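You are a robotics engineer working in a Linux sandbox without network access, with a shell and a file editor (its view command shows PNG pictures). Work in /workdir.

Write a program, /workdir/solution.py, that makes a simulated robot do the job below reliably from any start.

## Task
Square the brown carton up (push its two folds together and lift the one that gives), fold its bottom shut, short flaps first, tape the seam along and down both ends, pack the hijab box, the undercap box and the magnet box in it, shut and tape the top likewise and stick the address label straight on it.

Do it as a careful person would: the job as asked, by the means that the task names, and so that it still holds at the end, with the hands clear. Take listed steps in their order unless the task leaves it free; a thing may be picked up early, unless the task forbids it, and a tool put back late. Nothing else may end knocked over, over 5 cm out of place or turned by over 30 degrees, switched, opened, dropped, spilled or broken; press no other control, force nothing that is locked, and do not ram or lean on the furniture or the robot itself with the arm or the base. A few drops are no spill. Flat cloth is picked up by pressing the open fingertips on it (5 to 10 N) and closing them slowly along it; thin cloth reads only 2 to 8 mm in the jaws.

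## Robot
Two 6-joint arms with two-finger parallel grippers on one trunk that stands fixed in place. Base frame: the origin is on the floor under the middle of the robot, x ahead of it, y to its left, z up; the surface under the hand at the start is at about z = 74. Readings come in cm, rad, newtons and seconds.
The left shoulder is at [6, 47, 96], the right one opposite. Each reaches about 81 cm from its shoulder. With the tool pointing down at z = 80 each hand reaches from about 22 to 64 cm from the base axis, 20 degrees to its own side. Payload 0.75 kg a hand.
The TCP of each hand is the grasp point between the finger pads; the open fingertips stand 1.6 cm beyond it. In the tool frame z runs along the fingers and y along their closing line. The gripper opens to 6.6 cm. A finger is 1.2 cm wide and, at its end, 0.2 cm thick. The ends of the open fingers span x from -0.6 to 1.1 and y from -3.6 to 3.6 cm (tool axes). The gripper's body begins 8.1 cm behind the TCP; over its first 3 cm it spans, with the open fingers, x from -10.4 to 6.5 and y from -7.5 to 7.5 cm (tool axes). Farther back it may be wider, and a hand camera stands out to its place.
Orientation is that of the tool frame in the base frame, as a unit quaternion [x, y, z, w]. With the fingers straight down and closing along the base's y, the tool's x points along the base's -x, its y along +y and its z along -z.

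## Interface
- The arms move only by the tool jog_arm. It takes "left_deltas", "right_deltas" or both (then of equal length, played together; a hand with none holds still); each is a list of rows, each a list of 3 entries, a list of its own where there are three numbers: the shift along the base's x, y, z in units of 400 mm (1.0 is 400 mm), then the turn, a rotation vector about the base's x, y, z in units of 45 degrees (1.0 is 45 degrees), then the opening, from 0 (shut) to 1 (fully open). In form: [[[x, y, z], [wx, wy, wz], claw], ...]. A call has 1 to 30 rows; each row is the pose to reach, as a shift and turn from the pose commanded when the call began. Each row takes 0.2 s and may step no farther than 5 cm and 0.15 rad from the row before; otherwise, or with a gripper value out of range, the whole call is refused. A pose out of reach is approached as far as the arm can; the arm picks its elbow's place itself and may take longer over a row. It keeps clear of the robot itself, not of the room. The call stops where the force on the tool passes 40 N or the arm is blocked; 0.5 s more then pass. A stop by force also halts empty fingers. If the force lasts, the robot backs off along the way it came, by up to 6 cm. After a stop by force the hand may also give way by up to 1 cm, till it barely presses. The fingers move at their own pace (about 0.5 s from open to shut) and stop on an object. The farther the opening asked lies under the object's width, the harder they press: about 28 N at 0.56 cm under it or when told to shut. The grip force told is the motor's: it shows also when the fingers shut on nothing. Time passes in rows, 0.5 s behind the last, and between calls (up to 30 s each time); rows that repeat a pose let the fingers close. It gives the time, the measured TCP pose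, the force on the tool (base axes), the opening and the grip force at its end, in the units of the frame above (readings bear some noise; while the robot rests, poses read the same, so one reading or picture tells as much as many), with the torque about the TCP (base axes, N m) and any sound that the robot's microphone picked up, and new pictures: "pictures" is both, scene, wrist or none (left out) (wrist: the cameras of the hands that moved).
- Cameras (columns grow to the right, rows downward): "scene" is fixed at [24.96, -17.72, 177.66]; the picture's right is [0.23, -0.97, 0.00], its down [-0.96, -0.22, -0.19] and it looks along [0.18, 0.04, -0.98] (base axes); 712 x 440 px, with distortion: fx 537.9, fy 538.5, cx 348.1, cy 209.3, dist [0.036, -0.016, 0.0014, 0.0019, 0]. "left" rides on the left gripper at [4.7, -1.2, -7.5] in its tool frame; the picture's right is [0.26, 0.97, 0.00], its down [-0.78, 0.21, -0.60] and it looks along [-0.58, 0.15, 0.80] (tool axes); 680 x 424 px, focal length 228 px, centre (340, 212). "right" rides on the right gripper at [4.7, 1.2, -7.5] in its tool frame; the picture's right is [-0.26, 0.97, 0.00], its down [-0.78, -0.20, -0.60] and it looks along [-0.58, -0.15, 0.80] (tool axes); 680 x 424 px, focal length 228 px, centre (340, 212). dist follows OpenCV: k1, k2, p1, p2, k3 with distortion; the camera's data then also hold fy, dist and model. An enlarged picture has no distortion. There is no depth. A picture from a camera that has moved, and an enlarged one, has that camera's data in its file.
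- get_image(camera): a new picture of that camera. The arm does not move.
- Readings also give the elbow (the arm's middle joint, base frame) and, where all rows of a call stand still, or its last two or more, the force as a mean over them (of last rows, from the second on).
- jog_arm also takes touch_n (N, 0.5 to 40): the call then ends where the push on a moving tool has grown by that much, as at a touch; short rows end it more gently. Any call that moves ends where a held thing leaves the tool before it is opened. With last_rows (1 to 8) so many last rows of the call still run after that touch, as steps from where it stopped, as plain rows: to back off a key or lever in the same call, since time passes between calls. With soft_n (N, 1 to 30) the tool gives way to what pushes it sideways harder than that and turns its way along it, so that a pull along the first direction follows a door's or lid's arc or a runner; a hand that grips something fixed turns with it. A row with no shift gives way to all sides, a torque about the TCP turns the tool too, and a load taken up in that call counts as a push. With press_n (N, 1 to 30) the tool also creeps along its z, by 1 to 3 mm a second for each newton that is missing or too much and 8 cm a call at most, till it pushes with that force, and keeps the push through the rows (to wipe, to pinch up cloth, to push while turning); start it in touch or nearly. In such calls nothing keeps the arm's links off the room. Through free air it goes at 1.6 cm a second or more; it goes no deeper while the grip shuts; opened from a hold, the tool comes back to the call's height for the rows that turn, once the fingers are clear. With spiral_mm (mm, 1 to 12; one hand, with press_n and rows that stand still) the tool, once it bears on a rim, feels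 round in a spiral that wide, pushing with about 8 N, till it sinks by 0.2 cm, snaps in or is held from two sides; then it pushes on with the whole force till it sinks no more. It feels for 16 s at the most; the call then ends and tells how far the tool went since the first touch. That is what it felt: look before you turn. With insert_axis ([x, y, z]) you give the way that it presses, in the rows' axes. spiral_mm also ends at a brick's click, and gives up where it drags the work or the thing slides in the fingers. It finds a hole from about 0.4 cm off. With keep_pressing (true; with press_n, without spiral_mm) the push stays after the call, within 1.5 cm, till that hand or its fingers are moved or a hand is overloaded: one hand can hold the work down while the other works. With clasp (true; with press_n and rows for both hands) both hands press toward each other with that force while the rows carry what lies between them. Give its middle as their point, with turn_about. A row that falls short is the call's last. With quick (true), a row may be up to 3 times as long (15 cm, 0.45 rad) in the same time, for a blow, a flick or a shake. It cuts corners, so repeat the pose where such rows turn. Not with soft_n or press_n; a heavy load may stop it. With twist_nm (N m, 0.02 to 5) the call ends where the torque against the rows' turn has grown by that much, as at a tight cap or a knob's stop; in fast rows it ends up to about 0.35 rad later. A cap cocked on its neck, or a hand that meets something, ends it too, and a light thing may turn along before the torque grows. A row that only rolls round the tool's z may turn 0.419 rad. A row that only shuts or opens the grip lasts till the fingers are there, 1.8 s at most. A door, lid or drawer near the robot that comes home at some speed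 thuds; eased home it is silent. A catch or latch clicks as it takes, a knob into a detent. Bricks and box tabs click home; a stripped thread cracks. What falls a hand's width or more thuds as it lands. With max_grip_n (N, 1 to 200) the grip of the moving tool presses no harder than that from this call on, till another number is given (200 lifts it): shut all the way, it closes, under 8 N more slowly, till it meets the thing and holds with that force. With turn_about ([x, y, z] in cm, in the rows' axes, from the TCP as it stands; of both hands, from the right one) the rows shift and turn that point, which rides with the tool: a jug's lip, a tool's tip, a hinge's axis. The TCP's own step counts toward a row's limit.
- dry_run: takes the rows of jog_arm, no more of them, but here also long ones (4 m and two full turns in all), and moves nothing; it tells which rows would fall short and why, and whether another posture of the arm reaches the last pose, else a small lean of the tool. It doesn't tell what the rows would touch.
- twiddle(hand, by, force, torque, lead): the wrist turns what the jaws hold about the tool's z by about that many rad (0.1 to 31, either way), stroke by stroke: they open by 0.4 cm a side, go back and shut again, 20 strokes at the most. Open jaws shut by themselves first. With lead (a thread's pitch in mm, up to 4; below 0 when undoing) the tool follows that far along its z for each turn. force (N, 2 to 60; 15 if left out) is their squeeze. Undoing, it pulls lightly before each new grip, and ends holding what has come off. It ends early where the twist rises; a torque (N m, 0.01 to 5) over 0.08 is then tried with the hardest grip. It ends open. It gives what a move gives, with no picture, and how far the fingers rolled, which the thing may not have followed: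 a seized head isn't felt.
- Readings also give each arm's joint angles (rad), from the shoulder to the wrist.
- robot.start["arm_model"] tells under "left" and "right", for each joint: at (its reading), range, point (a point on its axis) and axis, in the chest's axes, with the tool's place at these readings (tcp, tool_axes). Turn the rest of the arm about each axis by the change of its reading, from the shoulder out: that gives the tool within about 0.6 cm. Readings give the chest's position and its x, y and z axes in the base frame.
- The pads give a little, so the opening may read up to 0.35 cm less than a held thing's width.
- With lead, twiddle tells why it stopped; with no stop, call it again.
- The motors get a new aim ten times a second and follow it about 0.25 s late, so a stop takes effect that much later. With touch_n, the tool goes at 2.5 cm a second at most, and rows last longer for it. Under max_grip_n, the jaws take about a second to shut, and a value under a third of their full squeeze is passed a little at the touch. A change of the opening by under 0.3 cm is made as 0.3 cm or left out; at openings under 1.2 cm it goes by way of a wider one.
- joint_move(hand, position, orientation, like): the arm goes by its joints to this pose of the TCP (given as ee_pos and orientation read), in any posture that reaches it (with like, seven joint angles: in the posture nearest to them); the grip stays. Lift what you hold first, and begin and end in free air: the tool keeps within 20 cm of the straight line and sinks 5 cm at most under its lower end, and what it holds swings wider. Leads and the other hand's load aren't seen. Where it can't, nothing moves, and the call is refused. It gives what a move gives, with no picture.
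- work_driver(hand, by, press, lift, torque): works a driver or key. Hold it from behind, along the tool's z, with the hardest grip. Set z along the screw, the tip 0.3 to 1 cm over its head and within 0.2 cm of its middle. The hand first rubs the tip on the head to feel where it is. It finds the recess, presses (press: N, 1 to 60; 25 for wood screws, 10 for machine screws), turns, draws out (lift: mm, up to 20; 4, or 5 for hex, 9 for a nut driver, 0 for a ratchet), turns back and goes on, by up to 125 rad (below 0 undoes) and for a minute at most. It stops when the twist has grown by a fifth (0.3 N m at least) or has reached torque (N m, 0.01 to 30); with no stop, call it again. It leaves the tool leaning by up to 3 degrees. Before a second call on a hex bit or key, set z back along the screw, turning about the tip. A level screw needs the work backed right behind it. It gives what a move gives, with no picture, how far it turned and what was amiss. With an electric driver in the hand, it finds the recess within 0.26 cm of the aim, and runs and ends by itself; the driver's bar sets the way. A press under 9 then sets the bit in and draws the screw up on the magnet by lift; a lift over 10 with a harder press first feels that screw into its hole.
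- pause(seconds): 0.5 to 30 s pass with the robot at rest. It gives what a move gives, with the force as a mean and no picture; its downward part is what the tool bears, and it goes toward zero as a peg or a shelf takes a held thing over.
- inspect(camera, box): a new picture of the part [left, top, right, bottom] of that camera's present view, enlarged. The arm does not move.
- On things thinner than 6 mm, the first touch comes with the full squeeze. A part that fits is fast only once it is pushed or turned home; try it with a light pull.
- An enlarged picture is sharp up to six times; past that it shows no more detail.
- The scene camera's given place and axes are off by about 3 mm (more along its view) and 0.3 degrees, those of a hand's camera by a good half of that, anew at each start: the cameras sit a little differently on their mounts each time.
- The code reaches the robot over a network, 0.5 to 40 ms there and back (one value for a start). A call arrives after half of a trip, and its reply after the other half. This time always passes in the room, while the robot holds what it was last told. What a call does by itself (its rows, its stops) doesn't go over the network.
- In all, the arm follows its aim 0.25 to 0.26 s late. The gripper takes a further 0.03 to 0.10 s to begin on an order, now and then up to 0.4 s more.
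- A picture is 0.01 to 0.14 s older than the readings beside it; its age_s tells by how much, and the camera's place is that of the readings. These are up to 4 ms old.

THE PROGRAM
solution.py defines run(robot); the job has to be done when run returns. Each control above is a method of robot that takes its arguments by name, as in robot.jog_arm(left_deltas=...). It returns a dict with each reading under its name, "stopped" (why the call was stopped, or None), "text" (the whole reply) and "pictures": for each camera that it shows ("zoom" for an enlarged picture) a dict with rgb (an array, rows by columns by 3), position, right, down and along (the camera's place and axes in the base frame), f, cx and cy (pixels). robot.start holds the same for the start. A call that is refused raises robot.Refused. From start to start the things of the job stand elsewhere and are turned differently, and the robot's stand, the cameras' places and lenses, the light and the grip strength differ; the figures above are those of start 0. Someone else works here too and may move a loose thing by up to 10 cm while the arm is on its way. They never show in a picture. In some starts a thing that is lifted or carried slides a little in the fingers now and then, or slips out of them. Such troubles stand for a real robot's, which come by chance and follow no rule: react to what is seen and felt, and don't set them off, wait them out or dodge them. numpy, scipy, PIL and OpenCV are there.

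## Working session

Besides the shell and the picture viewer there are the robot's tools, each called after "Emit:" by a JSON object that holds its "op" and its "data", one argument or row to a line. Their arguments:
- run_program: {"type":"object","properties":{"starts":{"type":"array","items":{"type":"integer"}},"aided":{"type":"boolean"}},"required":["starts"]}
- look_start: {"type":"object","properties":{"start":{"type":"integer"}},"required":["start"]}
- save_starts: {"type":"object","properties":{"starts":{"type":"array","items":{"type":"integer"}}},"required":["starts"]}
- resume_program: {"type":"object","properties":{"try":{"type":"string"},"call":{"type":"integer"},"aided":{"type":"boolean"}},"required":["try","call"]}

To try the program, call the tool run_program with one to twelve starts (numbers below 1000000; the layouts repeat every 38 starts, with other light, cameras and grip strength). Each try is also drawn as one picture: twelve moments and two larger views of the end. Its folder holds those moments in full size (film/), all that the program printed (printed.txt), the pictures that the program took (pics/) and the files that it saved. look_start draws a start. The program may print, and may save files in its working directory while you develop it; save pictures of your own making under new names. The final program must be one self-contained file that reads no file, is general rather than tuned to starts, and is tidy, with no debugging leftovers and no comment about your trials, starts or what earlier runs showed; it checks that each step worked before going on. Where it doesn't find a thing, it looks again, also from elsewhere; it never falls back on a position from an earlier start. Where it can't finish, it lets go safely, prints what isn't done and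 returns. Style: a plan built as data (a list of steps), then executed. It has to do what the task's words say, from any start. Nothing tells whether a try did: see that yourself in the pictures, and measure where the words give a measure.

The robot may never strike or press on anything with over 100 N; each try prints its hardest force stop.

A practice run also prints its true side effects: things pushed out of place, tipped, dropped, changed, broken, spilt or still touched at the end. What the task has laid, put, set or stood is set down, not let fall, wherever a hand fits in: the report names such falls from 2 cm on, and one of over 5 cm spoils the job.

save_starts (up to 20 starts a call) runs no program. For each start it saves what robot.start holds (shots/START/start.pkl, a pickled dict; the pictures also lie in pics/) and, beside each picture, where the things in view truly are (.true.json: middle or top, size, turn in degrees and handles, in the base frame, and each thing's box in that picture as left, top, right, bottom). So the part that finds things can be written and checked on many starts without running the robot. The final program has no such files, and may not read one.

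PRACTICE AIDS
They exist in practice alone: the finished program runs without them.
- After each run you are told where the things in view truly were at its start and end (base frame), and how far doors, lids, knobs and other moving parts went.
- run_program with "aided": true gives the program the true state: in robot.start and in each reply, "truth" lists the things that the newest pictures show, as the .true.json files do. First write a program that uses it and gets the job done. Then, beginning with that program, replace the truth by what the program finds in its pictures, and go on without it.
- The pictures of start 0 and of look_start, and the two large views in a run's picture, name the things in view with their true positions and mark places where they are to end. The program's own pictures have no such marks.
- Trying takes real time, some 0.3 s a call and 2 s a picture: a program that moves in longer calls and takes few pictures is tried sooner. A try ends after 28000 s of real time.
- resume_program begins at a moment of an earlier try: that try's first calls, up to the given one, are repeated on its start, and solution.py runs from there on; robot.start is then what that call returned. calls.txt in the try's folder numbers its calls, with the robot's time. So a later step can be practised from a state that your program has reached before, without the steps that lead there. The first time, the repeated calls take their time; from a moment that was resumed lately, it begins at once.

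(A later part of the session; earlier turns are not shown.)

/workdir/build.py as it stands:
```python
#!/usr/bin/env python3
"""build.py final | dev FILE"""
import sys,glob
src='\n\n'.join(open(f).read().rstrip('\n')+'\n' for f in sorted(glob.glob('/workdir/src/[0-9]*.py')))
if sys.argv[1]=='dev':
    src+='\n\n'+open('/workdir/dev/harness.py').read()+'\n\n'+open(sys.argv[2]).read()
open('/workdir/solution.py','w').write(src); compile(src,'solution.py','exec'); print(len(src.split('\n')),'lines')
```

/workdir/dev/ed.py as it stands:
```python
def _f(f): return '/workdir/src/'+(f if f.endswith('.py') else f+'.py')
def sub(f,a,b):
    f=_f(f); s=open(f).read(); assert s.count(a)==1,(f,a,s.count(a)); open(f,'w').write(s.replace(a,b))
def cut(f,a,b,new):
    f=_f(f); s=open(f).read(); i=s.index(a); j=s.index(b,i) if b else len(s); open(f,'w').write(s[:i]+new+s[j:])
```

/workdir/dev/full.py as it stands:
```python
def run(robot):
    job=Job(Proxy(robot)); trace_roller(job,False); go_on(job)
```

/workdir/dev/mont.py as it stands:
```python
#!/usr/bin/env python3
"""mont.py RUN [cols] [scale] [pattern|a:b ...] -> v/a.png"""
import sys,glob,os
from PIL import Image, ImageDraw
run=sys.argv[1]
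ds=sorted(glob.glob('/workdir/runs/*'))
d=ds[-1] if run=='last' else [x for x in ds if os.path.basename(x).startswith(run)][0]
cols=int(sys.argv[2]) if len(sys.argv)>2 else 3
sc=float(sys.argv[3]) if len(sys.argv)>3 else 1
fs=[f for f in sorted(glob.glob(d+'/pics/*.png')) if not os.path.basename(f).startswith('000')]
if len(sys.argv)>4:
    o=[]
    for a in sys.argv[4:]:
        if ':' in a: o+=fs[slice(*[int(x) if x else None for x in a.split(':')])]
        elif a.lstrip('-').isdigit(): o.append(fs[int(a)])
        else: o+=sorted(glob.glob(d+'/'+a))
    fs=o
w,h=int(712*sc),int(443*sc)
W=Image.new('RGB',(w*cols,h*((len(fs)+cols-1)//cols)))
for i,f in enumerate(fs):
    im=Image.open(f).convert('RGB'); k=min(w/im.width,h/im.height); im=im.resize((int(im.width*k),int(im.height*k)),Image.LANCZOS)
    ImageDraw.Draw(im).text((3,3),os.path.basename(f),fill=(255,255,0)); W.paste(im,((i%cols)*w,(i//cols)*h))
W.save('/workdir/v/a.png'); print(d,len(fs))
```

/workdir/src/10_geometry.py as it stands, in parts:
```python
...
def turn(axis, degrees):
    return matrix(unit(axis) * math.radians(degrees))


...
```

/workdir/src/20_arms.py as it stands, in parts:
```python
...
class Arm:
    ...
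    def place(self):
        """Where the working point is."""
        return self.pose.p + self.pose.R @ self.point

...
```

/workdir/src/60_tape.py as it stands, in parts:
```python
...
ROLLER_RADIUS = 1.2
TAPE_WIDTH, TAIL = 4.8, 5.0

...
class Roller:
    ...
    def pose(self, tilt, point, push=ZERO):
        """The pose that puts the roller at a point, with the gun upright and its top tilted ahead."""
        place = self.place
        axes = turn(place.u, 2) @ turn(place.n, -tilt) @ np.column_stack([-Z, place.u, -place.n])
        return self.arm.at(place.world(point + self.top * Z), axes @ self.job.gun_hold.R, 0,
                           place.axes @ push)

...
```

Emit:
{"op": "resume_program", "data": {
  "try": "163_start16",
  "call": 258,
  "aided": true
}}

```text
start 16: the program ran to its end; ended at 656 s after 118 calls; force stops 0; side effects: none; picture: runs/173_start16/film.png
truly, at the start (base frame, cm): brown carton middle [44.2, -25.1, 74.2], turned -90.0 degrees; hijab box middle [41.6, -7.5, 75.9], turned 8.0 degrees; brown carton inside top [39.7, -25.1, 81.8], turned -90.0 degrees; undercap box middle [36.0, 6.8, 75.7], turned -3.0 degrees; magnet box middle [42.9, 17.3, 75.3], turned 164.0 degrees; address label middle [56.0, 9.0, 81.5], turned -90.0 degrees; brown carton back wall middle [44.3, -40.1, 75.1], turned to 178.0 degrees (shut 90.0, open 0.0); brown carton back top flap middle [53.2, -40.0, 75.1], turned to 0.0 degrees (shut 90.0, open 0.0); brown carton front top flap middle [53.1, -25.0, 74.2], turned to 0.0 degrees (shut 90.0, open 0.0); brown carton back bottom flap middle [35.4, -40.1, 75.1], turned to 0.0 degrees (shut 90.0, open 0.0); brown carton left wall middle [44.2, -21.6, 74.8], turned to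 2.0 degrees (shut 90.0, open 0.0); brown carton left top flap middle [52.6, -21.5, 74.8], turned to 0.0 degrees (shut 90.0, open 0.0); brown carton front bottom flap middle [35.3, -25.1, 74.2], turned to 0.0 degrees (shut 90.0, open 0.0); rung bracket middle [32.5, 25.5, 76.1], turned -94.0 degrees; rung bracket middle [38.3, 25.5, 76.1], turned -90.0 degrees; brown carton left bottom flap middle [35.7, -21.6, 74.8], turned to 0.0 degrees (shut 90.0, open 0.0)
truly, at the end (base frame, cm): brown carton middle [31.3, -20.7, 86.6], turned -46.0 degrees; hijab box middle [34.4, 19.0, 75.9], turned -15.0 degrees; brown carton inside top [36.9, -15.4, 91.1], turned -46.0 degrees; undercap box middle [46.3, 16.9, 75.7], turned 88.0 degrees; magnet box middle [57.2, 20.4, 75.3], turned 88.0 degrees; address label middle [56.0, 9.0, 81.5], turned -90.0 degrees; brown carton right bottom flap middle [42.3, -20.8, 91.1], turned to 92.7 degrees (shut 90.0, open 0.0); brown carton right wall middle [44.8, -23.7, 86.6], turned to 87.4 degrees (shut 90.0, open 0.0); brown carton left bottom flap middle [31.9, -10.4, 91.2], turned to 92.0 degrees (shut 90.0, open 0.0); brown carton left wall middle [29.4, -7.5, 86.6], turned to 87.4 degrees (shut 90.0, open 0.0); brown carton back bottom flap middle [40.1, -13.2, 91.7], turned to 90.3 degrees (shut 90.0, open 0.0); brown carton front bottom flap middle [34.1, -18.0, 91.7], turned to 90.3 degrees (shut 90.0, open 0.0); brown carton right top flap middle [44.8, -23.7, 78.2], turned to 0.0 degrees (shut 90.0, open 0.0); brown carton left top flap middle [29.4, -7.5, 78.2], turned to -0.0 degrees (shut 90.0, open 0.0); brown carton back wall middle [42.9, -10.5, 86.6], turned to 92.6 degrees (shut 90.0, open 0.0); brown carton back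 top flap middle [42.9, -10.5, 77.8], turned to -0.1 degrees (shut 90.0, open 0.0)
truly, parts that move: brown carton back wall turns from 90 (shut) to 0 (open) degrees: 178 at the start, 92.5 to 178 on the way, 92.6 at the end; brown carton back top flap turns from 90 (shut) to 0 (open) degrees: 0 at the start, -0.1 to 1.3 on the way, -0.1 at the end; brown carton front top flap turns from 90 (shut) to 0 (open) degrees: 0 at the start, 0 to 2.1 on the way, 2 at the end; brown carton back bottom flap turns from 90 (shut) to 0 (open) degrees: 0 at the start, 0 to 90.4 on the way, 90.3 at the end; brown carton left wall turns from 90 (shut) to 0 (open) degrees: 2 at the start, 2 to 87.5 on the way, 87.4 at the end; brown carton left top flap turns from 90 (shut) to 0 (open) degrees: 0 at the start, 0 to 0 on the way, -0 at the end; brown carton front bottom flap turns from 90 (shut) to 0 (open) degrees: 0 at the start, 0 to 90.4 on the way, 90.3 at the end; brown carton left bottom flap turns from 90 (shut) to 0 (open) degrees: 0 at the start, 0 to 92 on the way, 92 at the end
```

```bash
cd /workdir; ./gl 173_start16 312 345 | cut -c1-120; ./lg 173_start16 200 | grep -E "   tape|sight|gun hold"; python dev/mont.py 173_start16 2 1.0 $(cd runs/173_start16; ls pics/*zoom.png | tail -1) ../172_start16/pics/414_zoom.png
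```

```text
312 [8.3 0.6 2.6] 0 0 at [8.9 -0.1 2.4] F [0 -0.8 2.7]  TRUE ([9.7 0.3 1.8] 1 8) 
314 [8.3 0.6 2.6] 0 0 at [8.6 0.4 2.2] F [0.2 2.1 -1.3]  TRUE ([9.2 0.5 1.5] 1 8) 
316 [8.3 0.6 2.6] 0 0 at [8.3 0.4 2.5] F [0.1 0.3 0.5]  TRUE ([9 0.7 1.8] 1 8) 
318 [8.3 0.6 1.2] 3 6.5 at [8.8 0.5 1.8] F [0 -0.4 6.2]  TRUE ([9.2 0.7 1.3] 5 9) rip
320 [5.5 0.3 1.2] 3 9.9 at [7.6 -0.3 1.2] F [1.1 -0.7 9.9]  TRUE ([8 0.3 1.3] 8 9) rip
322 [5.5 0.3 1.2] 3 7.5 at [6.1 -0.3 1.2] F [1 -1.7 8.1]  TRUE ([6.6 0.1 1.3] 8 8) rip
324 [2.8 0.1 1.2] 3 6.9 at [2.8 -0.2 1.2] F [1 -0.6 7.2]  TRUE ([3.3 -0.1 1.4] 7 8) rip
330 [0 0 1.2] 3 7.3 at [-0.2 -0.5 1.2] F [0.8 -0.8 8.1]  TRUE ([0.2 -0.3 1.3] 6 8) rip
332 [-3 -0.1 1.2] 3 6.7 at [-3.2 -0.1 1.2] F [0.8 -0.4 6]  TRUE ([-2.7 -0.1 1.3] 6 8) rip
334 [-6.1 -0.2 1.2] 3 8.4 at [-6 -0.1 1.2] F [0.8 0.8 6.9]  TRUE ([-5.3 -0.1 1.3] 6 9) rip
336 [-9.1 -0.3 1.2] 3 8.9 at [-9.2 -0.4 1.2] F [0.9 0.6 5.1]  TRUE ([-8.5 -0.4 1.3] 6 8) rip
338 [-9.1 -0.3 1.2] 3 11.2 at [-9.1 -0.4 1.2] F [0.9 -0.6 8.8]  TRUE ([-8.6 -0.3 1.3] 6 8) 
340 [-10.1 0 2.8] 10 0 at [-8.5 -0.5 2.4] F [0.2 0.8 1.9]  TRUE ([-7.7 -0.5 2.5] 13 8) 
342 [-13.3 0 2] 50 0 at [-12 0.2 3.3] F [-0.7 0.9 1.9]  TRUE ([-11.7 -0.7 3.4] 54 6) 
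344 [-13.4 0 -2.1] 56 0 at [-12.6 0.4 -0.8] F [-1.1 1 1.8]  TRUE ([-12.2 -0.6 -0.5] 60 6) 
   gun hold True [0.6 0 -0.1] 0.6 2.18
   gun hold True [0.5 0 -0.1] 0.9 2.18
   sight score 0.81 [-0.7 -0.1 0] -5
   sight was [15.4 0.3 1.1] now [15.4 0.2 1.1] TRUE ([14.9 1.4 0.7] -33 9)
   gun hold True [0.6 0 -0.2] -0.2 2.18
   tape [###################### ######################]
   tape [########## ##########]
   tape [########## ##########]
/workdir/runs/173_start16 2
```

View /workdir/v/a.png

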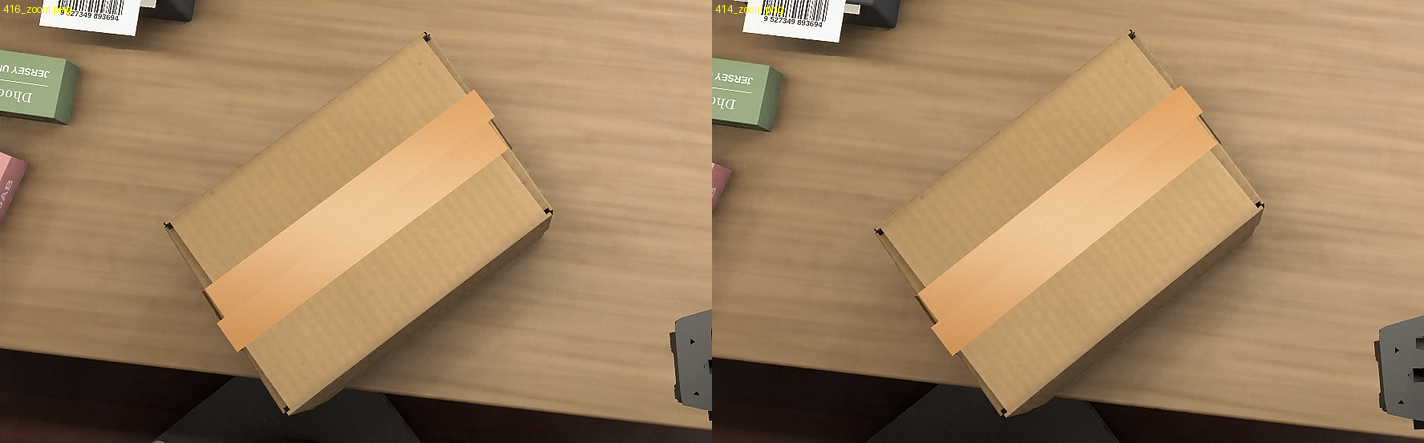

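```bash
cd /workdir/dev; python - <<'E'
from ed import *
sub('60_tape','TAPE_WIDTH, TAIL = 4.8, 5.0','''TAPE_WIDTH, TAIL = 4.8, 4.5

# The gun leans toward the robot, so that its load keeps the handle against the hand.
GUN_LEAN = 6''')
sub('60_tape','turn(place.u, 2) @ turn(place.n, -tilt)','turn(place.u, GUN_LEAN) @ turn(place.n, -tilt)')
E
cd ..; cat src/75_boxes.py src/90_plan.py
```

```text
# --------------------------------------------------------------------------------------------
# Moving and packing the boxes
# --------------------------------------------------------------------------------------------

BOX_WEIGHT, BOX_GRIP = 1.0, 20
FLOOR = 0.35


# A box in the left hand: the TCP's pose in its axes, where it stood, and how its top looked then.
Load = namedtuple('Load', 'box hold origin lettering')


def holds_box(job, box):
    return abs(job.left.opening - box.size[1] + 0.1) < 0.45


def look_closely(job, box, place, doubt):
    """The box's place as the left hand's camera sees it, if it is still about there.

    That camera tells the place along the box, whose ends it sees at a slant, only within a doubt.
    """
    seen = fit_box(job.wrist_view(job.left), box, place, doubt, 18)
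    if not seen:
        return None
    along, across, _ = place.local(seen[0].at())
    if abs(along) > doubt or not seen[0].near(place.shifted(along), 1.8, 15):
        return None
    return place.shifted(np.clip(along, -0.4, 0.4), across)._replace(yaw=seen[0].yaw)


def hover_over(job, box, grasp, place):
    """Brings the open left hand over a box. Gives the box's place as the hand sees it."""
    body, arm, pose = job.body, job.left, on_box(box, grasp, place)
    for doubt in (1.8, 4):
        body.reach(arm, moved(pose, 7 * Z), pose)
        body.shift(arm, -2.5 * Z)
        body.settle(arm)
        seen = look_closely(job, box, place, doubt)
        if seen:
            return seen
        body.shift(arm, 5 * Z)
        find_box(job, box)
        if not job.boxes[box].near(place, 0.8, 6):
            break
    raise Trouble(f'the {box.name} is no longer where it was')


def lettering(view, pose, box, hold):
    """The print on top of a held box as the hand's camera shows it if the box sits like that."""
    length, width, height = box.size
    points = seen_on(grid((-length / 2, length / 2), (0.6 - width / 2, width / 2 - 0.6), height, 0.15), hold, pose)
    light = view.sample(view.light, points)
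    pattern = ((ndimage.gaussian_filter(light, 1.2) - ndimage.gaussian_filter(light, 4))
               * ndimage.minimum_filter(view.inside(view.project(points)), 9))
    return pattern / (norm(pattern) + 1e-6)


def take_box(job, box, grasp, place):
    body, arm, place = job.body, job.left, hover_over(job, box, grasp, place)
    pose = on_box(box, grasp, place)
    body.go(arm, moved(pose, 3 * Z), speed=1)
    body.settle(arm)
    body.go(arm, pose, speed=1)
    if arm.lag()[2] < -0.9:
        body.shift(arm, 7 * Z)
        raise Trouble(f'the fingers do not get round the {box.name}')
    body.go(arm, Pose(grip=0), hold=7, max_grip_n=BOX_GRIP)
    hold = Pose(place.local(arm.pose.p) * (1, 0, 1), on_box(box, grasp).R)
    corners = np.vstack(cuboid(box.size)[1:])
    arm.carry(-hold.p @ hold.R, BOX_WEIGHT, (box.size[2] / 2 * Z - hold.p) @ hold.R, (corners - hold.p) @ hold.R)
    del job.room.blocks[box.name]
    job.held = Load(box, hold, place, lettering(job.wrist_view(arm), arm.pose, box, hold))
    body.shift(arm, 7 * Z, speed=1.2, may_stop=True)
    if not holds_box(job, box):
        raise Trouble(f'the {box.name} does not come up')


def hold_now(job):
    """The TCP's pose in the axes of the held box, which may have slid between the fingers."""
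    (box, hold, _, before), arm = job.held, job.left
    if not holds_box(job, box):
        raise Trouble(f'the {box.name} has slipped out of the fingers')
    view = job.wrist_view(arm)

    def merit(other):
        change = norm(other.p - hold.p) + 6 * norm(rotvec(other.R @ hold.R.T))
        return float((lettering(view, arm.pose, box, other) * before).sum()) - 0.03 * change

    seen, match = best_hold(hold, merit, np.arange(-2.4, 2.5, 0.4), (0, 0.3, 0.6, 0.9), range(-28, 29, 4))
    log('   hold_now', box.name, rnd(seen.p - hold.p), rnd(np.degrees(rotvec(seen.R @ hold.R.T))[1]), round(match, 2))
    return seen if match > 0.4 else hold


def holding_at(hold, base, axes):
    """The pose that gives the held box these axes, with the middle of its base at a point."""
    return Pose(base + axes @ hold.p, axes @ hold.R)


def let_go(job):
    job.left.empty()
    job.held = None
    job.body.go(job.left, job.left.pose, Pose(grip=1), hold=4)


def set_box_down(job, goal):
    body, arm, box = job.body, job.left, job.held.box
    pose = holding_at(job.held.hold, goal.at(), goal.axes)
    body.reach(arm, moved(pose, 7 * Z), pose)
    pose = holding_at(hold_now(job), goal.at(), goal.axes)
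    body.go(arm, moved(pose, 5 * Z))
    body.settle(arm)
    body.go(arm, moved(pose, -0.5 * Z), speed=1)
    let_go(job)
    note_box(job, box, goal)
    body.shift(arm, 8 * Z, speed=2)


def nudge_box(job, arm, pose, nudge):
    body, end, way = job.body, moved(pose, nudge.shift), unit(nudge.shift)
    job.stand_clear(arms=[other for other in body.arms if other is not arm])
    body.reach(arm, moved(pose, 8 * Z), pose, end)
    body.go(arm, moved(pose, 4 * Z))
    body.settle(arm)
    body.go(arm, pose, speed=1)
    if arm.lag()[2] > -0.9:
        body.go(arm, Pose(push=-nudge.press * Z), end._replace(push=-nudge.press * Z + 2 * way), speed=0.8)
    body.go(arm, Pose(push=ZERO), Pose(arm.goal.p + 8 * Z - way), speed=2)


def choose_parking(job, boxes):
    """Chooses the places for the work on the carton. Gives the moves of boxes that they call for."""
    standing = [job.standing] if job.rim else standing_places(job)
    for margin in (1, 0):
        flipping = [job.flipping] if job.rim == UPRIGHT else flipping_places(job, 0.7 + 0.8 * margin)
        for job.flipping, job.standing in itertools.product(flipping, standing):
            moves = Parking(job, boxes, margin).plan()
            if moves is not None:
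                return moves
    raise Trouble('there is no room for the boxes beside the carton')


def boxes_stayed(job):
    """Looks for the boxes, and tells whether they are where they were left, out of the way."""
    noted, needed = dict(job.boxes), needed_points(job)
    find_boxes(job)
    return all(job.boxes[box].near(place, 2, 20) and block_distance(job.room.blocks[box.name], needed).min() > 0.2
               for box, place in noted.items())


def make_room(job):
    """Brings the boxes out of the way of the work on the carton, and within reach to be packed."""
    find_boxes(job)
    for _ in range(7):
        stuck = [box for box, place in job.boxes.items()
                 if not any(possible_grasps(job, box, place, MOVABLE[1:]))]
        nudging = next(filter(None, (nudging_plan(job, box) for box in stuck)), None)
        if nudging:
            nudge_box(job, *nudging)
            find_boxes(job)
            continue
        moves = choose_parking(job, [box for box in job.boxes if box not in stuck])
        for box, grasp, start, goal in moves:
            take_box(job, box, grasp, start)
            set_box_down(job, goal)
        if (not moves or boxes_stayed(job)) and not stuck:
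            return
    raise Trouble('a box is out of reach')


def keep_room(job):
    if not boxes_stayed(job):
        make_room(job)


def packing_path(job, box, hold, level):
    """The held box's way down into the middle of the carton, where it lies across it.

    The hand leans as far as it must to reach, so that the box lands on its near lower edge.
    """
    place, half = job.carton, box.size[1] / 2

    def pose(way, up):
        for angle in range(0, 41):
            axes = turn(-place.n, angle) @ way.axes
            edge = place.at(-half + 0.22 * min(max(angle - 17, 0), up * 3), 0, level + up)
            leaning = holding_at(hold, edge + half * turn(-place.n, angle) @ place.u, axes)
            if slack('left', leaning) > 3.6:
                break
        return leaning

    paths = [[pose(way, up) for up in np.linspace(20 - level, 0, 9)]
             for way in place._replace(yaw=place.yaw - 90).both_ways()]
    paths.sort(key=lambda path: abs(path[-1].R[:, 2] @ place.u))
    return max(paths, key=lambda path: min(-0.02, best_posture('left', path)[1]))


def pack(job, box):
    """Lays a box across the middle of the carton, on the boxes that are in it."""
    body, arm, grasp = job.body, job.left, packing_grasp(box)
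    level = FLOOR + sum(other.size[2] for other in BOXES if other not in job.boxes)
    shift_carton(job, job.standing, 2.5, 7)
    for _ in range(2):
        find_box(job, box)
        ways = [way for way in job.boxes[box].both_ways()
                if can_reach(job, on_box(box, grasp, way), [box.name], 0.1)]
        if ways:
            break
        make_room(job)
    else:
        raise Trouble(f'the hand cannot take the {box.name} to pack it')
    take_box(job, box, grasp, ways[0])
    body.reach(arm, *packing_path(job, box, job.held.hold, level))
    confirm_carton(job)
    hold = hold_now(job)
    if not same_hold(hold, job.held.hold, 1.8, 15):
        raise Trouble(f'the {box.name} has slid in the fingers')
    path = packing_path(job, box, hold, level)
    body.go(arm, *path[:3], speed=1.5)
    body.settle(arm, times=2)
    body.go(arm, *path[3:], moved(path[-1], -0.4 * Z), speed=0.8)
    let_go(job)
    body.go(arm, *path[-2::-1], speed=1.5)
    across = job.carton._replace(yaw=job.carton.yaw + 90)
    seen, _ = job.find(f'{box.name} in the carton', lambda view: fit_box(view, box, across, 3, 15, level),
                       across.at(up=level), 12)
    log('   packed', rnd(job.carton.local(seen.at())), round(seen.yaw - across.yaw))
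    del job.boxes[box]
# --------------------------------------------------------------------------------------------
# The plan
# --------------------------------------------------------------------------------------------

Step = namedtuple('Step', 'what action tries', defaults=(4,))

PLAN = [
    Step('find the things', survey, 2),
    Step('move the boxes out of the way', make_room, 6),
    Step('square the carton up', square_up),
    Step('stand the carton bottom up', stand_bottom_up),
    Step('fold the short bottom flaps', fold_short_flaps),
    Step('fold the long bottom flaps', fold_long_flaps),
    Step('tape the bottom', tape_seam),
    Step('see that the tape gun is back', tidy_gun_away, 2),
    Step('see that the boxes are out of the way', keep_room),
    Step('turn the carton over', turn_over),
    Step('spread the long top flaps', spread_long_flaps),
    *(Step(f'pack the {box.name}', partial(pack, box=box)) for box in BOXES),
    Step('fold the short top flaps', fold_short_flaps),
    Step('fold the long top flaps', fold_long_flaps),
    Step('tape the top', tape_seam),
    Step('see that the tape gun is back', tidy_gun_away, 2),
    Step('stick the label on', label_carton),
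    Step('see that the label is straight', check_label, 2),
]


def back_off(job):
    """Takes the low hands off whatever they touch: back along the fingers, and then up."""
    low = {arm: arm.pose._replace(push=ZERO) for arm in job.body.arms if arm.place()[2] < TABLE + 27}
    if low:
        for up, speed in ((1.5, 1.5), (13.5, 2.5)):
            job.body.move([{arm: within_reach(arm.hand, moved(pose, up * Z - 3 * pose.R[:, 2]), 6)
                            for arm, pose in low.items()}], speed=speed, may_stop=True)


def put_things_down(job):
    """Puts the tape gun or a box that a hand still holds back where it was taken from."""
    if job.gun_hold and holds_gun(job):
        put_gun_back(job)
    job.right.empty()
    job.gun_hold = None
    if job.held not in (None, 'label'):
        if holds_box(job, job.held.box):
            set_box_down(job, job.held.origin)
        else:
            let_go(job)
    if job.held is None:
        job.left.empty()


def attempt(job, action):
    """Runs an action. Gives what went wrong, or None."""
    try:
        action(job)
    except (Trouble, job.robot.Refused) as trouble:
        return str(trouble)
    return None


def carry_out(job, step):
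    for _ in range(step.tries):
        trouble = attempt(job, step.action)
        if trouble is None:
            return True
        print(f'Trying to {step.what}: {trouble}.')
        for remedy in (back_off, put_things_down):
            attempt(job, remedy)
    return False


def run(robot):
    job, undone = Job(robot), list(PLAN)
    while undone and carry_out(job, undone[0]):
        undone.pop(0)
    attempt(job, Job.stand_clear)
    print('Not done: ' + '; '.join(step.what for step in undone) + '.' if undone else 'All done.')
```

```bash
cd /workdir; cat src/70_parking.py src/80_label.py
```

```text
# --------------------------------------------------------------------------------------------
# Making room: the boxes wait where they are out of the way and can be taken to be packed
# --------------------------------------------------------------------------------------------

# How far the fingers are tilted along the box, and how far along it they hold it.
Grasp = namedtuple('Grasp', 'tilt along')
SPREAD = 34


def take(count, things):
    return list(itertools.islice(things, count))


def on_box(box, grasp, place=Place(0, 0, 0)):
    return Pose(place.at(grasp.along, 0, box.size[2] - 0.6), lean(place.u, grasp.tilt), 1)


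def packing_grasp(box):
    """The grasp that keeps the hand's camera inside the wall when the box lies across the carton."""
    return Grasp(22, min(3.0, box.size[0] / 2 - 3.2))


def descent_points(pose):
    return np.vstack([outer_points(moved(pose, up * Z)) for up in (0, 5)])


def can_reach(job, pose, without, spare=0.4, hand='left'):
    """Whether a hand can come down to a pose."""
    if slack(hand, pose) < 3.5:
        return False
    points = descent_points(pose)
    return (job.room.clearance(points, without) > spare and points[:, 2].min() > TABLE + 0.2
            and best_posture(hand, [moved(pose, 6 * Z), pose])[1] > -0.03)


def possible_grasps(job, box, place, without):
    """The grasps that take a box from a place, each with the way round that it goes with."""
    far = box.size[0] / 2 - 2.2
    for spare, tilt, along, way in itertools.product((1.0, 0.4), (0, 15, -15, 28, -28, 40), (0, -far, far),
                                                     place.both_ways()):
        if can_reach(job, on_box(box, Grasp(tilt, along), way), without, spare):
            yield Grasp(tilt, along), way


def footprint(box, step=1.4):
    length, width, _ = box.size
    return grid((-length / 2, length / 2), (-width / 2, width / 2), 1, step).reshape(-1, 3)


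# Where the fingertip begins, its shift, how hard it presses down, and where that brings the box.
Nudge = namedtuple('Nudge', 'tip shift press end')


def nudges(box, start):
    """The ways for a fingertip to move a box: by pushing against a side, or by bearing on its top."""
    length, width, height = box.size
    spread = (length ** 2 + width ** 2) / 12
    for distance, side in itertools.product((2, 4, 7, 10), (0, 90, 180, 270)):
        way, half = heading(start.yaw + side), (width if side % 180 else length) / 2
        for offset in length * vec(-0.35, -0.15, 0, 0.15, 0.35) if side % 180 and distance < 5 else (0,):
            share = distance / (spread + offset ** 2)
            x, y, _ = start.at() + spread * share * way
            yield Nudge(start.at(up=1.2) + offset * np.cross(Z, way) - (half + 1.8) * way, (distance + 1.3) * way,
                        0, Place(x, y, start.yaw - math.degrees(offset * share)))
    for distance, way in itertools.product((4, 7, 10, 13), map(heading, range(0, 360, 20))):
        x, y, _ = start.at() + distance * way
        # Borne on too near its leading edge, the box would tip over it.
        lead = (vec(length, width) / 2 - 0.9 * height) * (way @ start.axes)[:2]
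        yield Nudge(start.at(*lead, height), distance * way, 6, Place(x, y, start.yaw))


def nudging_plan(job, box):
    """An arm, its pose and a nudge that bring a box within the left hand's grasp, or nearer to it."""
    def ease(place):
        return (len(take(6, possible_grasps(job, box, place, [box.name])))
                + min(10, max(slack('left', on_box(box, Grasp(28, 0), way)) for way in place.both_ways())))

    start, options = job.boxes[box], []
    for nudge in nudges(box, start):
        swept = np.vstack([start.toward(nudge.end, share).world(footprint(box)) for share in (0.3, 0.6, 1)])
        if job.room.clearance(swept, [box.name]) > 0.6 and job.room.elbow_room(swept).min() > 0.5:
            options.append((ease(nudge.end) - norm(nudge.shift) / 6 - nudge.press / 2, nudge))
    least = ease(start) - 3
    for _, nudge in sorted((option for option in options if option[0] > least), key=lambda option: -option[0]):
        tilts, touched = ((12, 24, 35), [box.name]) if nudge.press else ((15, 30, 45, 58), [])
        for tilt, arm, swing, roll in itertools.product(tilts, job.body.arms, (0, 25, -25, 50, -50), (0, 90, -90)):
            pose = tip_at(nudge.tip, lean(heading(bearing(nudge.tip - SHOULDER[arm.hand]) + swing), tilt, roll), 0)
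            if (can_reach(job, pose, touched, hand=arm.hand)
                    and can_reach(job, moved(pose, nudge.shift), [box.name], hand=arm.hand)):
                return arm, pose, nudge
    return None


def open_carton(place):
    return Block(place, 2 * END, 2 * (SIDE + FLAP * sin_cos(SPREAD)[0]), UPRIGHT + FLAP)


def needed_points(job):
    """The low points that the carton and the hands take up until the boxes are packed."""
    points = [standing_points(job, job.standing)]
    if job.rim != UPRIGHT:
        points.append(flipping_points(job, job.flipping))
    if job.rim is None:
        slide = [job.carton.toward(job.squaring, share) for share in np.linspace(0, 1, 6)]
        points += [squaring_points(job, job.squaring)] + [flat_points(place) for place in slide]
    points = np.vstack(points)
    return points[points[:, 2] < TABLE + 4.8]


class Spots:
    """The places where a box could wait if it were the only one: its own first, then the roomiest.

    margin is the room to keep where a touch would do no harm: to the carton and the other boxes.
    """

    def __init__(self, job, box, margin):
        room, needed = job.room, spatial.cKDTree(needed_points(job)[:, :2])
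        self.box, self.margin, hold = box, margin, on_box(box, packing_grasp(box))
        self.body, self.hand = Place(0, 0, 0).world(footprint(box)), descent_points(hold)
        self.places = np.array(job.boxes[box].both_ways() + list(itertools.product(
            np.arange(26.5, 58), np.arange(6, 42), range(0, 360, 15))))
        self.spare = np.full(len(self.places), 1.0)
        self._need(4.0, [hold.p - WRIST_TO_TCP * hold.R[:, 2]],
                   lambda wrists: ARM_LENGTH - np.linalg.norm(wrists - SHOULDER['left'], axis=-1))
        self._need(0.5, self.body, room.elbow_room)
        self._need(0.7, self.body, partial(room.distances, without=MOVABLE))
        self._need(margin, self.hand, partial(block_distance, open_carton(job.standing)))
        self._need(0.5, self.hand, partial(room.distances, without=MOVABLE))
        self._need(0.6 + 0.6 * margin, Place(0, 0, 0).world(footprint(box, 0.7)),
                   lambda points: needed.query(points[..., :2], distance_upper_bound=3)[0])
        own = (self.places[:, :2] == job.boxes[box][:2]).all(axis=1)
        away = np.linalg.norm(self.places[:, :2] - job.standing[:2], axis=1)
        order = np.argsort(-(9 * own + self.spare + away / 100))
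        self.places = self.places[np.r_[order[:50], order[50::1 + len(order) // 600]]]

    def _world(self, points):
        (x, y, z), (middle_x, middle_y, yaw) = np.transpose(points), self.places.T[..., None]
        sin, cos = np.sin(np.radians(yaw)), np.cos(np.radians(yaw))
        return np.stack(np.broadcast_arrays(middle_x + x * cos - y * sin, middle_y + x * sin + y * cos, z),
                        axis=-1)

    def _need(self, least, points, distance):
        spare = np.minimum(self.spare, distance(self._world(points)).min(axis=1) - least)
        self.places, self.spare = self.places[spare > 0], spare[spare > 0]

    def clear_of(self, blocks, with_fingers=False):
        """For each block, which spots keep the box clear of it."""
        points = self._world(np.vstack([self.body, self.hand[with_fingers & (self.hand[:, 2] < TABLE + 6)]]))
        return np.array([block_distance(block, points).min(axis=1) > 0.7 + self.margin / 2 for block in blocks],
                        bool).reshape(len(blocks), len(points))


class Parking:
    """A search for moves that bring the boxes to spots where none blocks the hand's way to another."""

    def __init__(self, job, boxes, margin):
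        self.job, self.spots, self.together = job, {box: Spots(job, box, margin) for box in boxes}, {}
        for first, later in itertools.combinations(boxes, 2):
            blocks = [Block(Place(*place), *later.size) for place in self.spots[later].places]
            self.together[later, first] = self.spots[first].clear_of(blocks, with_fingers=True)
            self.together[first, later] = self.together[later, first].T

    def plan(self):
        return self._moves({box: np.ones(len(spots.places), bool) for box, spots in self.spots.items()})

    def _goals(self, box, options):
        """The spots that are free for a box now, each with the options that it leaves to the others."""
        blocks = [self.job.room.blocks[other.name] for other in self.job.boxes if other != box]
        for index in np.flatnonzero(options[box] & self.spots[box].clear_of(blocks).all(axis=0)):
            left = {other: options[other] & self.together[box, other][index] for other in options if other != box}
            if all(map(np.any, left.values())) and all(self.together[a, b][np.ix_(left[a], left[b])].any()
                                                       for a, b in itertools.combinations(left, 2)):
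                yield Place(*self.spots[box].places[index]), left

    def _moves(self, options):
        """The moves, or None. options tells which spots are open to each box that still needs one."""
        job = self.job
        for box in options:
            start, tried = job.boxes[box], []
            grasps = take(6, possible_grasps(job, box, start, [box.name]))
            for goal, left in self._goals(box, options):
                stays, hold = goal.near(start, 0.01, 0.01), on_box(box, packing_grasp(box), goal)
                if len(tried) == 10 or not (stays or grasps):
                    break
                if (any(goal.near(place, 1.5, 20) for place in tried)
                        or best_posture('left', [moved(hold, 6 * Z), hold])[1] < 0.05):
                    continue
                moves = ((box, grasp, way, end) for grasp, way in grasps for end in goal.both_ways()
                         if can_reach(job, on_box(box, grasp, end), [box.name]))
                moves = [] if stays else take(1, moves)
                if stays or moves:
                    tried.append(goal)
                    note_box(job, box, goal)
                    rest = self._moves(left)
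                    note_box(job, box, start)
                    if rest is not None:
                        return moves + rest
        return None if options else []
# --------------------------------------------------------------------------------------------
# The label
# --------------------------------------------------------------------------------------------

LABEL_HOLD = 1.6
LABEL_SPOT = (-0.5, 2.7)
RUBBING_FORCE = 8

# Where the label's far end hangs, from the fingertips that hold it.
LABEL_DROOP = vec(6.6, 0, -6.0)


def fit_label(view, guess, up, reach):
    place, score = Edges(view, WHITE).fit(label_face(up), guess, reach, 4 * reach)
    return place if score > 0.35 else None


def take_label(job):
    """Pinches the label's free end and peels it off its feeder."""
    body, arm = job.body, job.left
    find_label(job)
    label = job.label

    def path(tilt, roll):
        return [tip_at(label.at(along + LABEL_HOLD - LABEL_SIZE[0] / 2, 0, FEEDER_HEIGHT + up),
                       lean(label.u, tilt, roll), 0.5) for along, up in ((-5.5, 7), (-4, 0), (0, 0))]

    paths = [path(tilt, roll) for tilt in (68, 60, 52) for roll in (-90, 90)]
    roomy = [poses for poses in paths if min(
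        job.room.clearance(outer_points(pose), ['label', 'feeder']) for pose in poses) > 0.8]
    above, before, pinch = easiest('left', roomy or paths[-2:])
    body.reach(arm, above, before, pinch)
    body.go(arm, before)
    body.settle(arm)
    seen = fit_label(job.look(), label, FEEDER_HEIGHT, 2)
    if not seen or not seen.near(label, 1.2, 5):
        body.go(arm, above)
        raise Trouble('the label is no longer where it was')
    body.go(arm, pinch, speed=1)
    body.settle(arm)
    body.go(arm, Pose(grip=0), hold=5, max_grip_n=200)
    arm.carry(TIP * Z, 0.0, ZERO, (label.axes @ LABEL_DROOP @ pinch.R)[None])
    job.held = 'label'
    body.go(arm, *(Pose(pinch.p + along * label.u + up * Z) for along, up in ((0, 1.5), (-2.6, 5), (-9.6, 12))),
            speed=1)


def hanging_label(view, tip, yaw):
    """The place of the far end of the label that hangs from the fingertips, or None."""
    end, back = vec(0, LABEL_SIZE[1] / 2, tip[2] - TABLE + LABEL_DROOP[2]), vec(-1, 0, 1)
    corners = [end * (1, side, 1) for side in (1, -1)]
    edges = [np.array(corners)] + [np.array([corner, corner + back]) for corner in corners]
    place, score = Edges(view, WHITE).fit(edges, Place(*tip[:2], yaw).shifted(LABEL_DROOP[0]), 3.5, 20)
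    return place if score > 0.5 else None


def dab(job, arm, pose):
    """Lifts the fingertips and presses them down on a spot."""
    job.body.go(arm, Pose(arm.goal.p * (1, 1, 0) + (pose.p[2] + 1.5) * Z, push=ZERO),
                moved(pose, 1.5 * Z), speed=2)
    for _ in range(3):
        job.body.go(arm, pose._replace(push=-RUBBING_FORCE * Z), speed=1)
        deep = arm.lag()[2]
        pose = moved(pose, -deep * Z)
        if abs(deep) < 0.25:
            break


def stick_label(job):
    """Lays the label on the carton, pins its far end, lets go and presses it down all over."""
    body, left, right, top = job.body, job.left, job.right, job.rim + 0.2
    spot = job.carton.shifted(*LABEL_SPOT)

    def holding(place, along, up, grip=0):
        return tip_at(place.at(along, 0, top + up), lean(place.u, 68, -90), grip)

    def pressing(along, grip, up=0.0):
        return tip_at(spot.at(along, 0, top + up), lean(-spot.u, 25), grip)

    hand = spot
    job.stand_clear(spot.world(grid((-END, END), (-SIDE, SIDE), top, 3).reshape(-1, 3)), [right])
    body.reach(left, holding(hand, -1, 12), holding(hand, -3, 1.6))
    confirm_carton(job)
    for _ in range(3):
        body.go(left, holding(hand, -1, 8.5), speed=2)
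        body.settle(left)
        end = hanging_label(job.zoom(spot.at(up=top), 13), left.place(), hand.yaw)
        if not end:
            raise Trouble('the label does not hang from the fingers')
        log('   hanging', rnd(spot.local(end.at())), round(end.yaw - spot.yaw, 1))
        askew, aside = wrap(end.yaw - spot.yaw), spot.local(end.at())[1]
        if abs(askew) < 1.2 and abs(aside) < 0.4:
            break
        hand = hand.shifted(0, (LABEL_DROOP[0] - 1) * sin_cos(askew)[0] - aside)._replace(yaw=hand.yaw - askew)
    body.go(left, *(holding(hand, along, up) for along, up in ((-1, 6.5), (-2, 4.5), (-2.7, 2.8), (-3, 1.6))),
            speed=1)
    body.reach(right, pressing(4.6, 0.5, 8), pressing(-4.8, 0.5))
    body.go(right, pressing(4.6, 0.5, 3))
    body.settle(right)
    dab(job, right, pressing(4.6, 0.5))
    left.empty()
    job.held = None
    body.go(left, Pose(grip=0.15), hold=2)
    body.go(left, holding(hand, -7, 1.6, 0.15), holding(hand, -13, 4, 0.15), holding(hand, -15, 12, 0.15), speed=1)
    for grip, sense in ((0.3, -1), (0.9, 1)):
        for along in sense * np.linspace(-4.8, 4.8, 5):
            dab(job, right, pressing(along, grip))
    body.go(right, Pose(push=ZERO), pressing(4.8, 0.9, 10))


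def label_carton(job):
    if job.held:
        find_carton(job)
    else:
        shift_carton(job, taping_place(job), 5, 8)
        take_label(job)
    stick_label(job)


def check_label(job):
    find_carton(job)
    spot = job.carton.shifted(*LABEL_SPOT)
    label = job.find('label', lambda view: fit_label(view, spot, job.rim + 0.2, 4), spot.at(up=job.rim), 13)
    log('   label', rnd(job.carton.local(label.at())), round(label.yaw - spot.yaw, 1))
    if not label.near(spot, 3, 5):
        raise Trouble('the label is not straight')
```

```bash
cd /workdir; python build.py dev dev/full.py
```

```text
3119 lines
```

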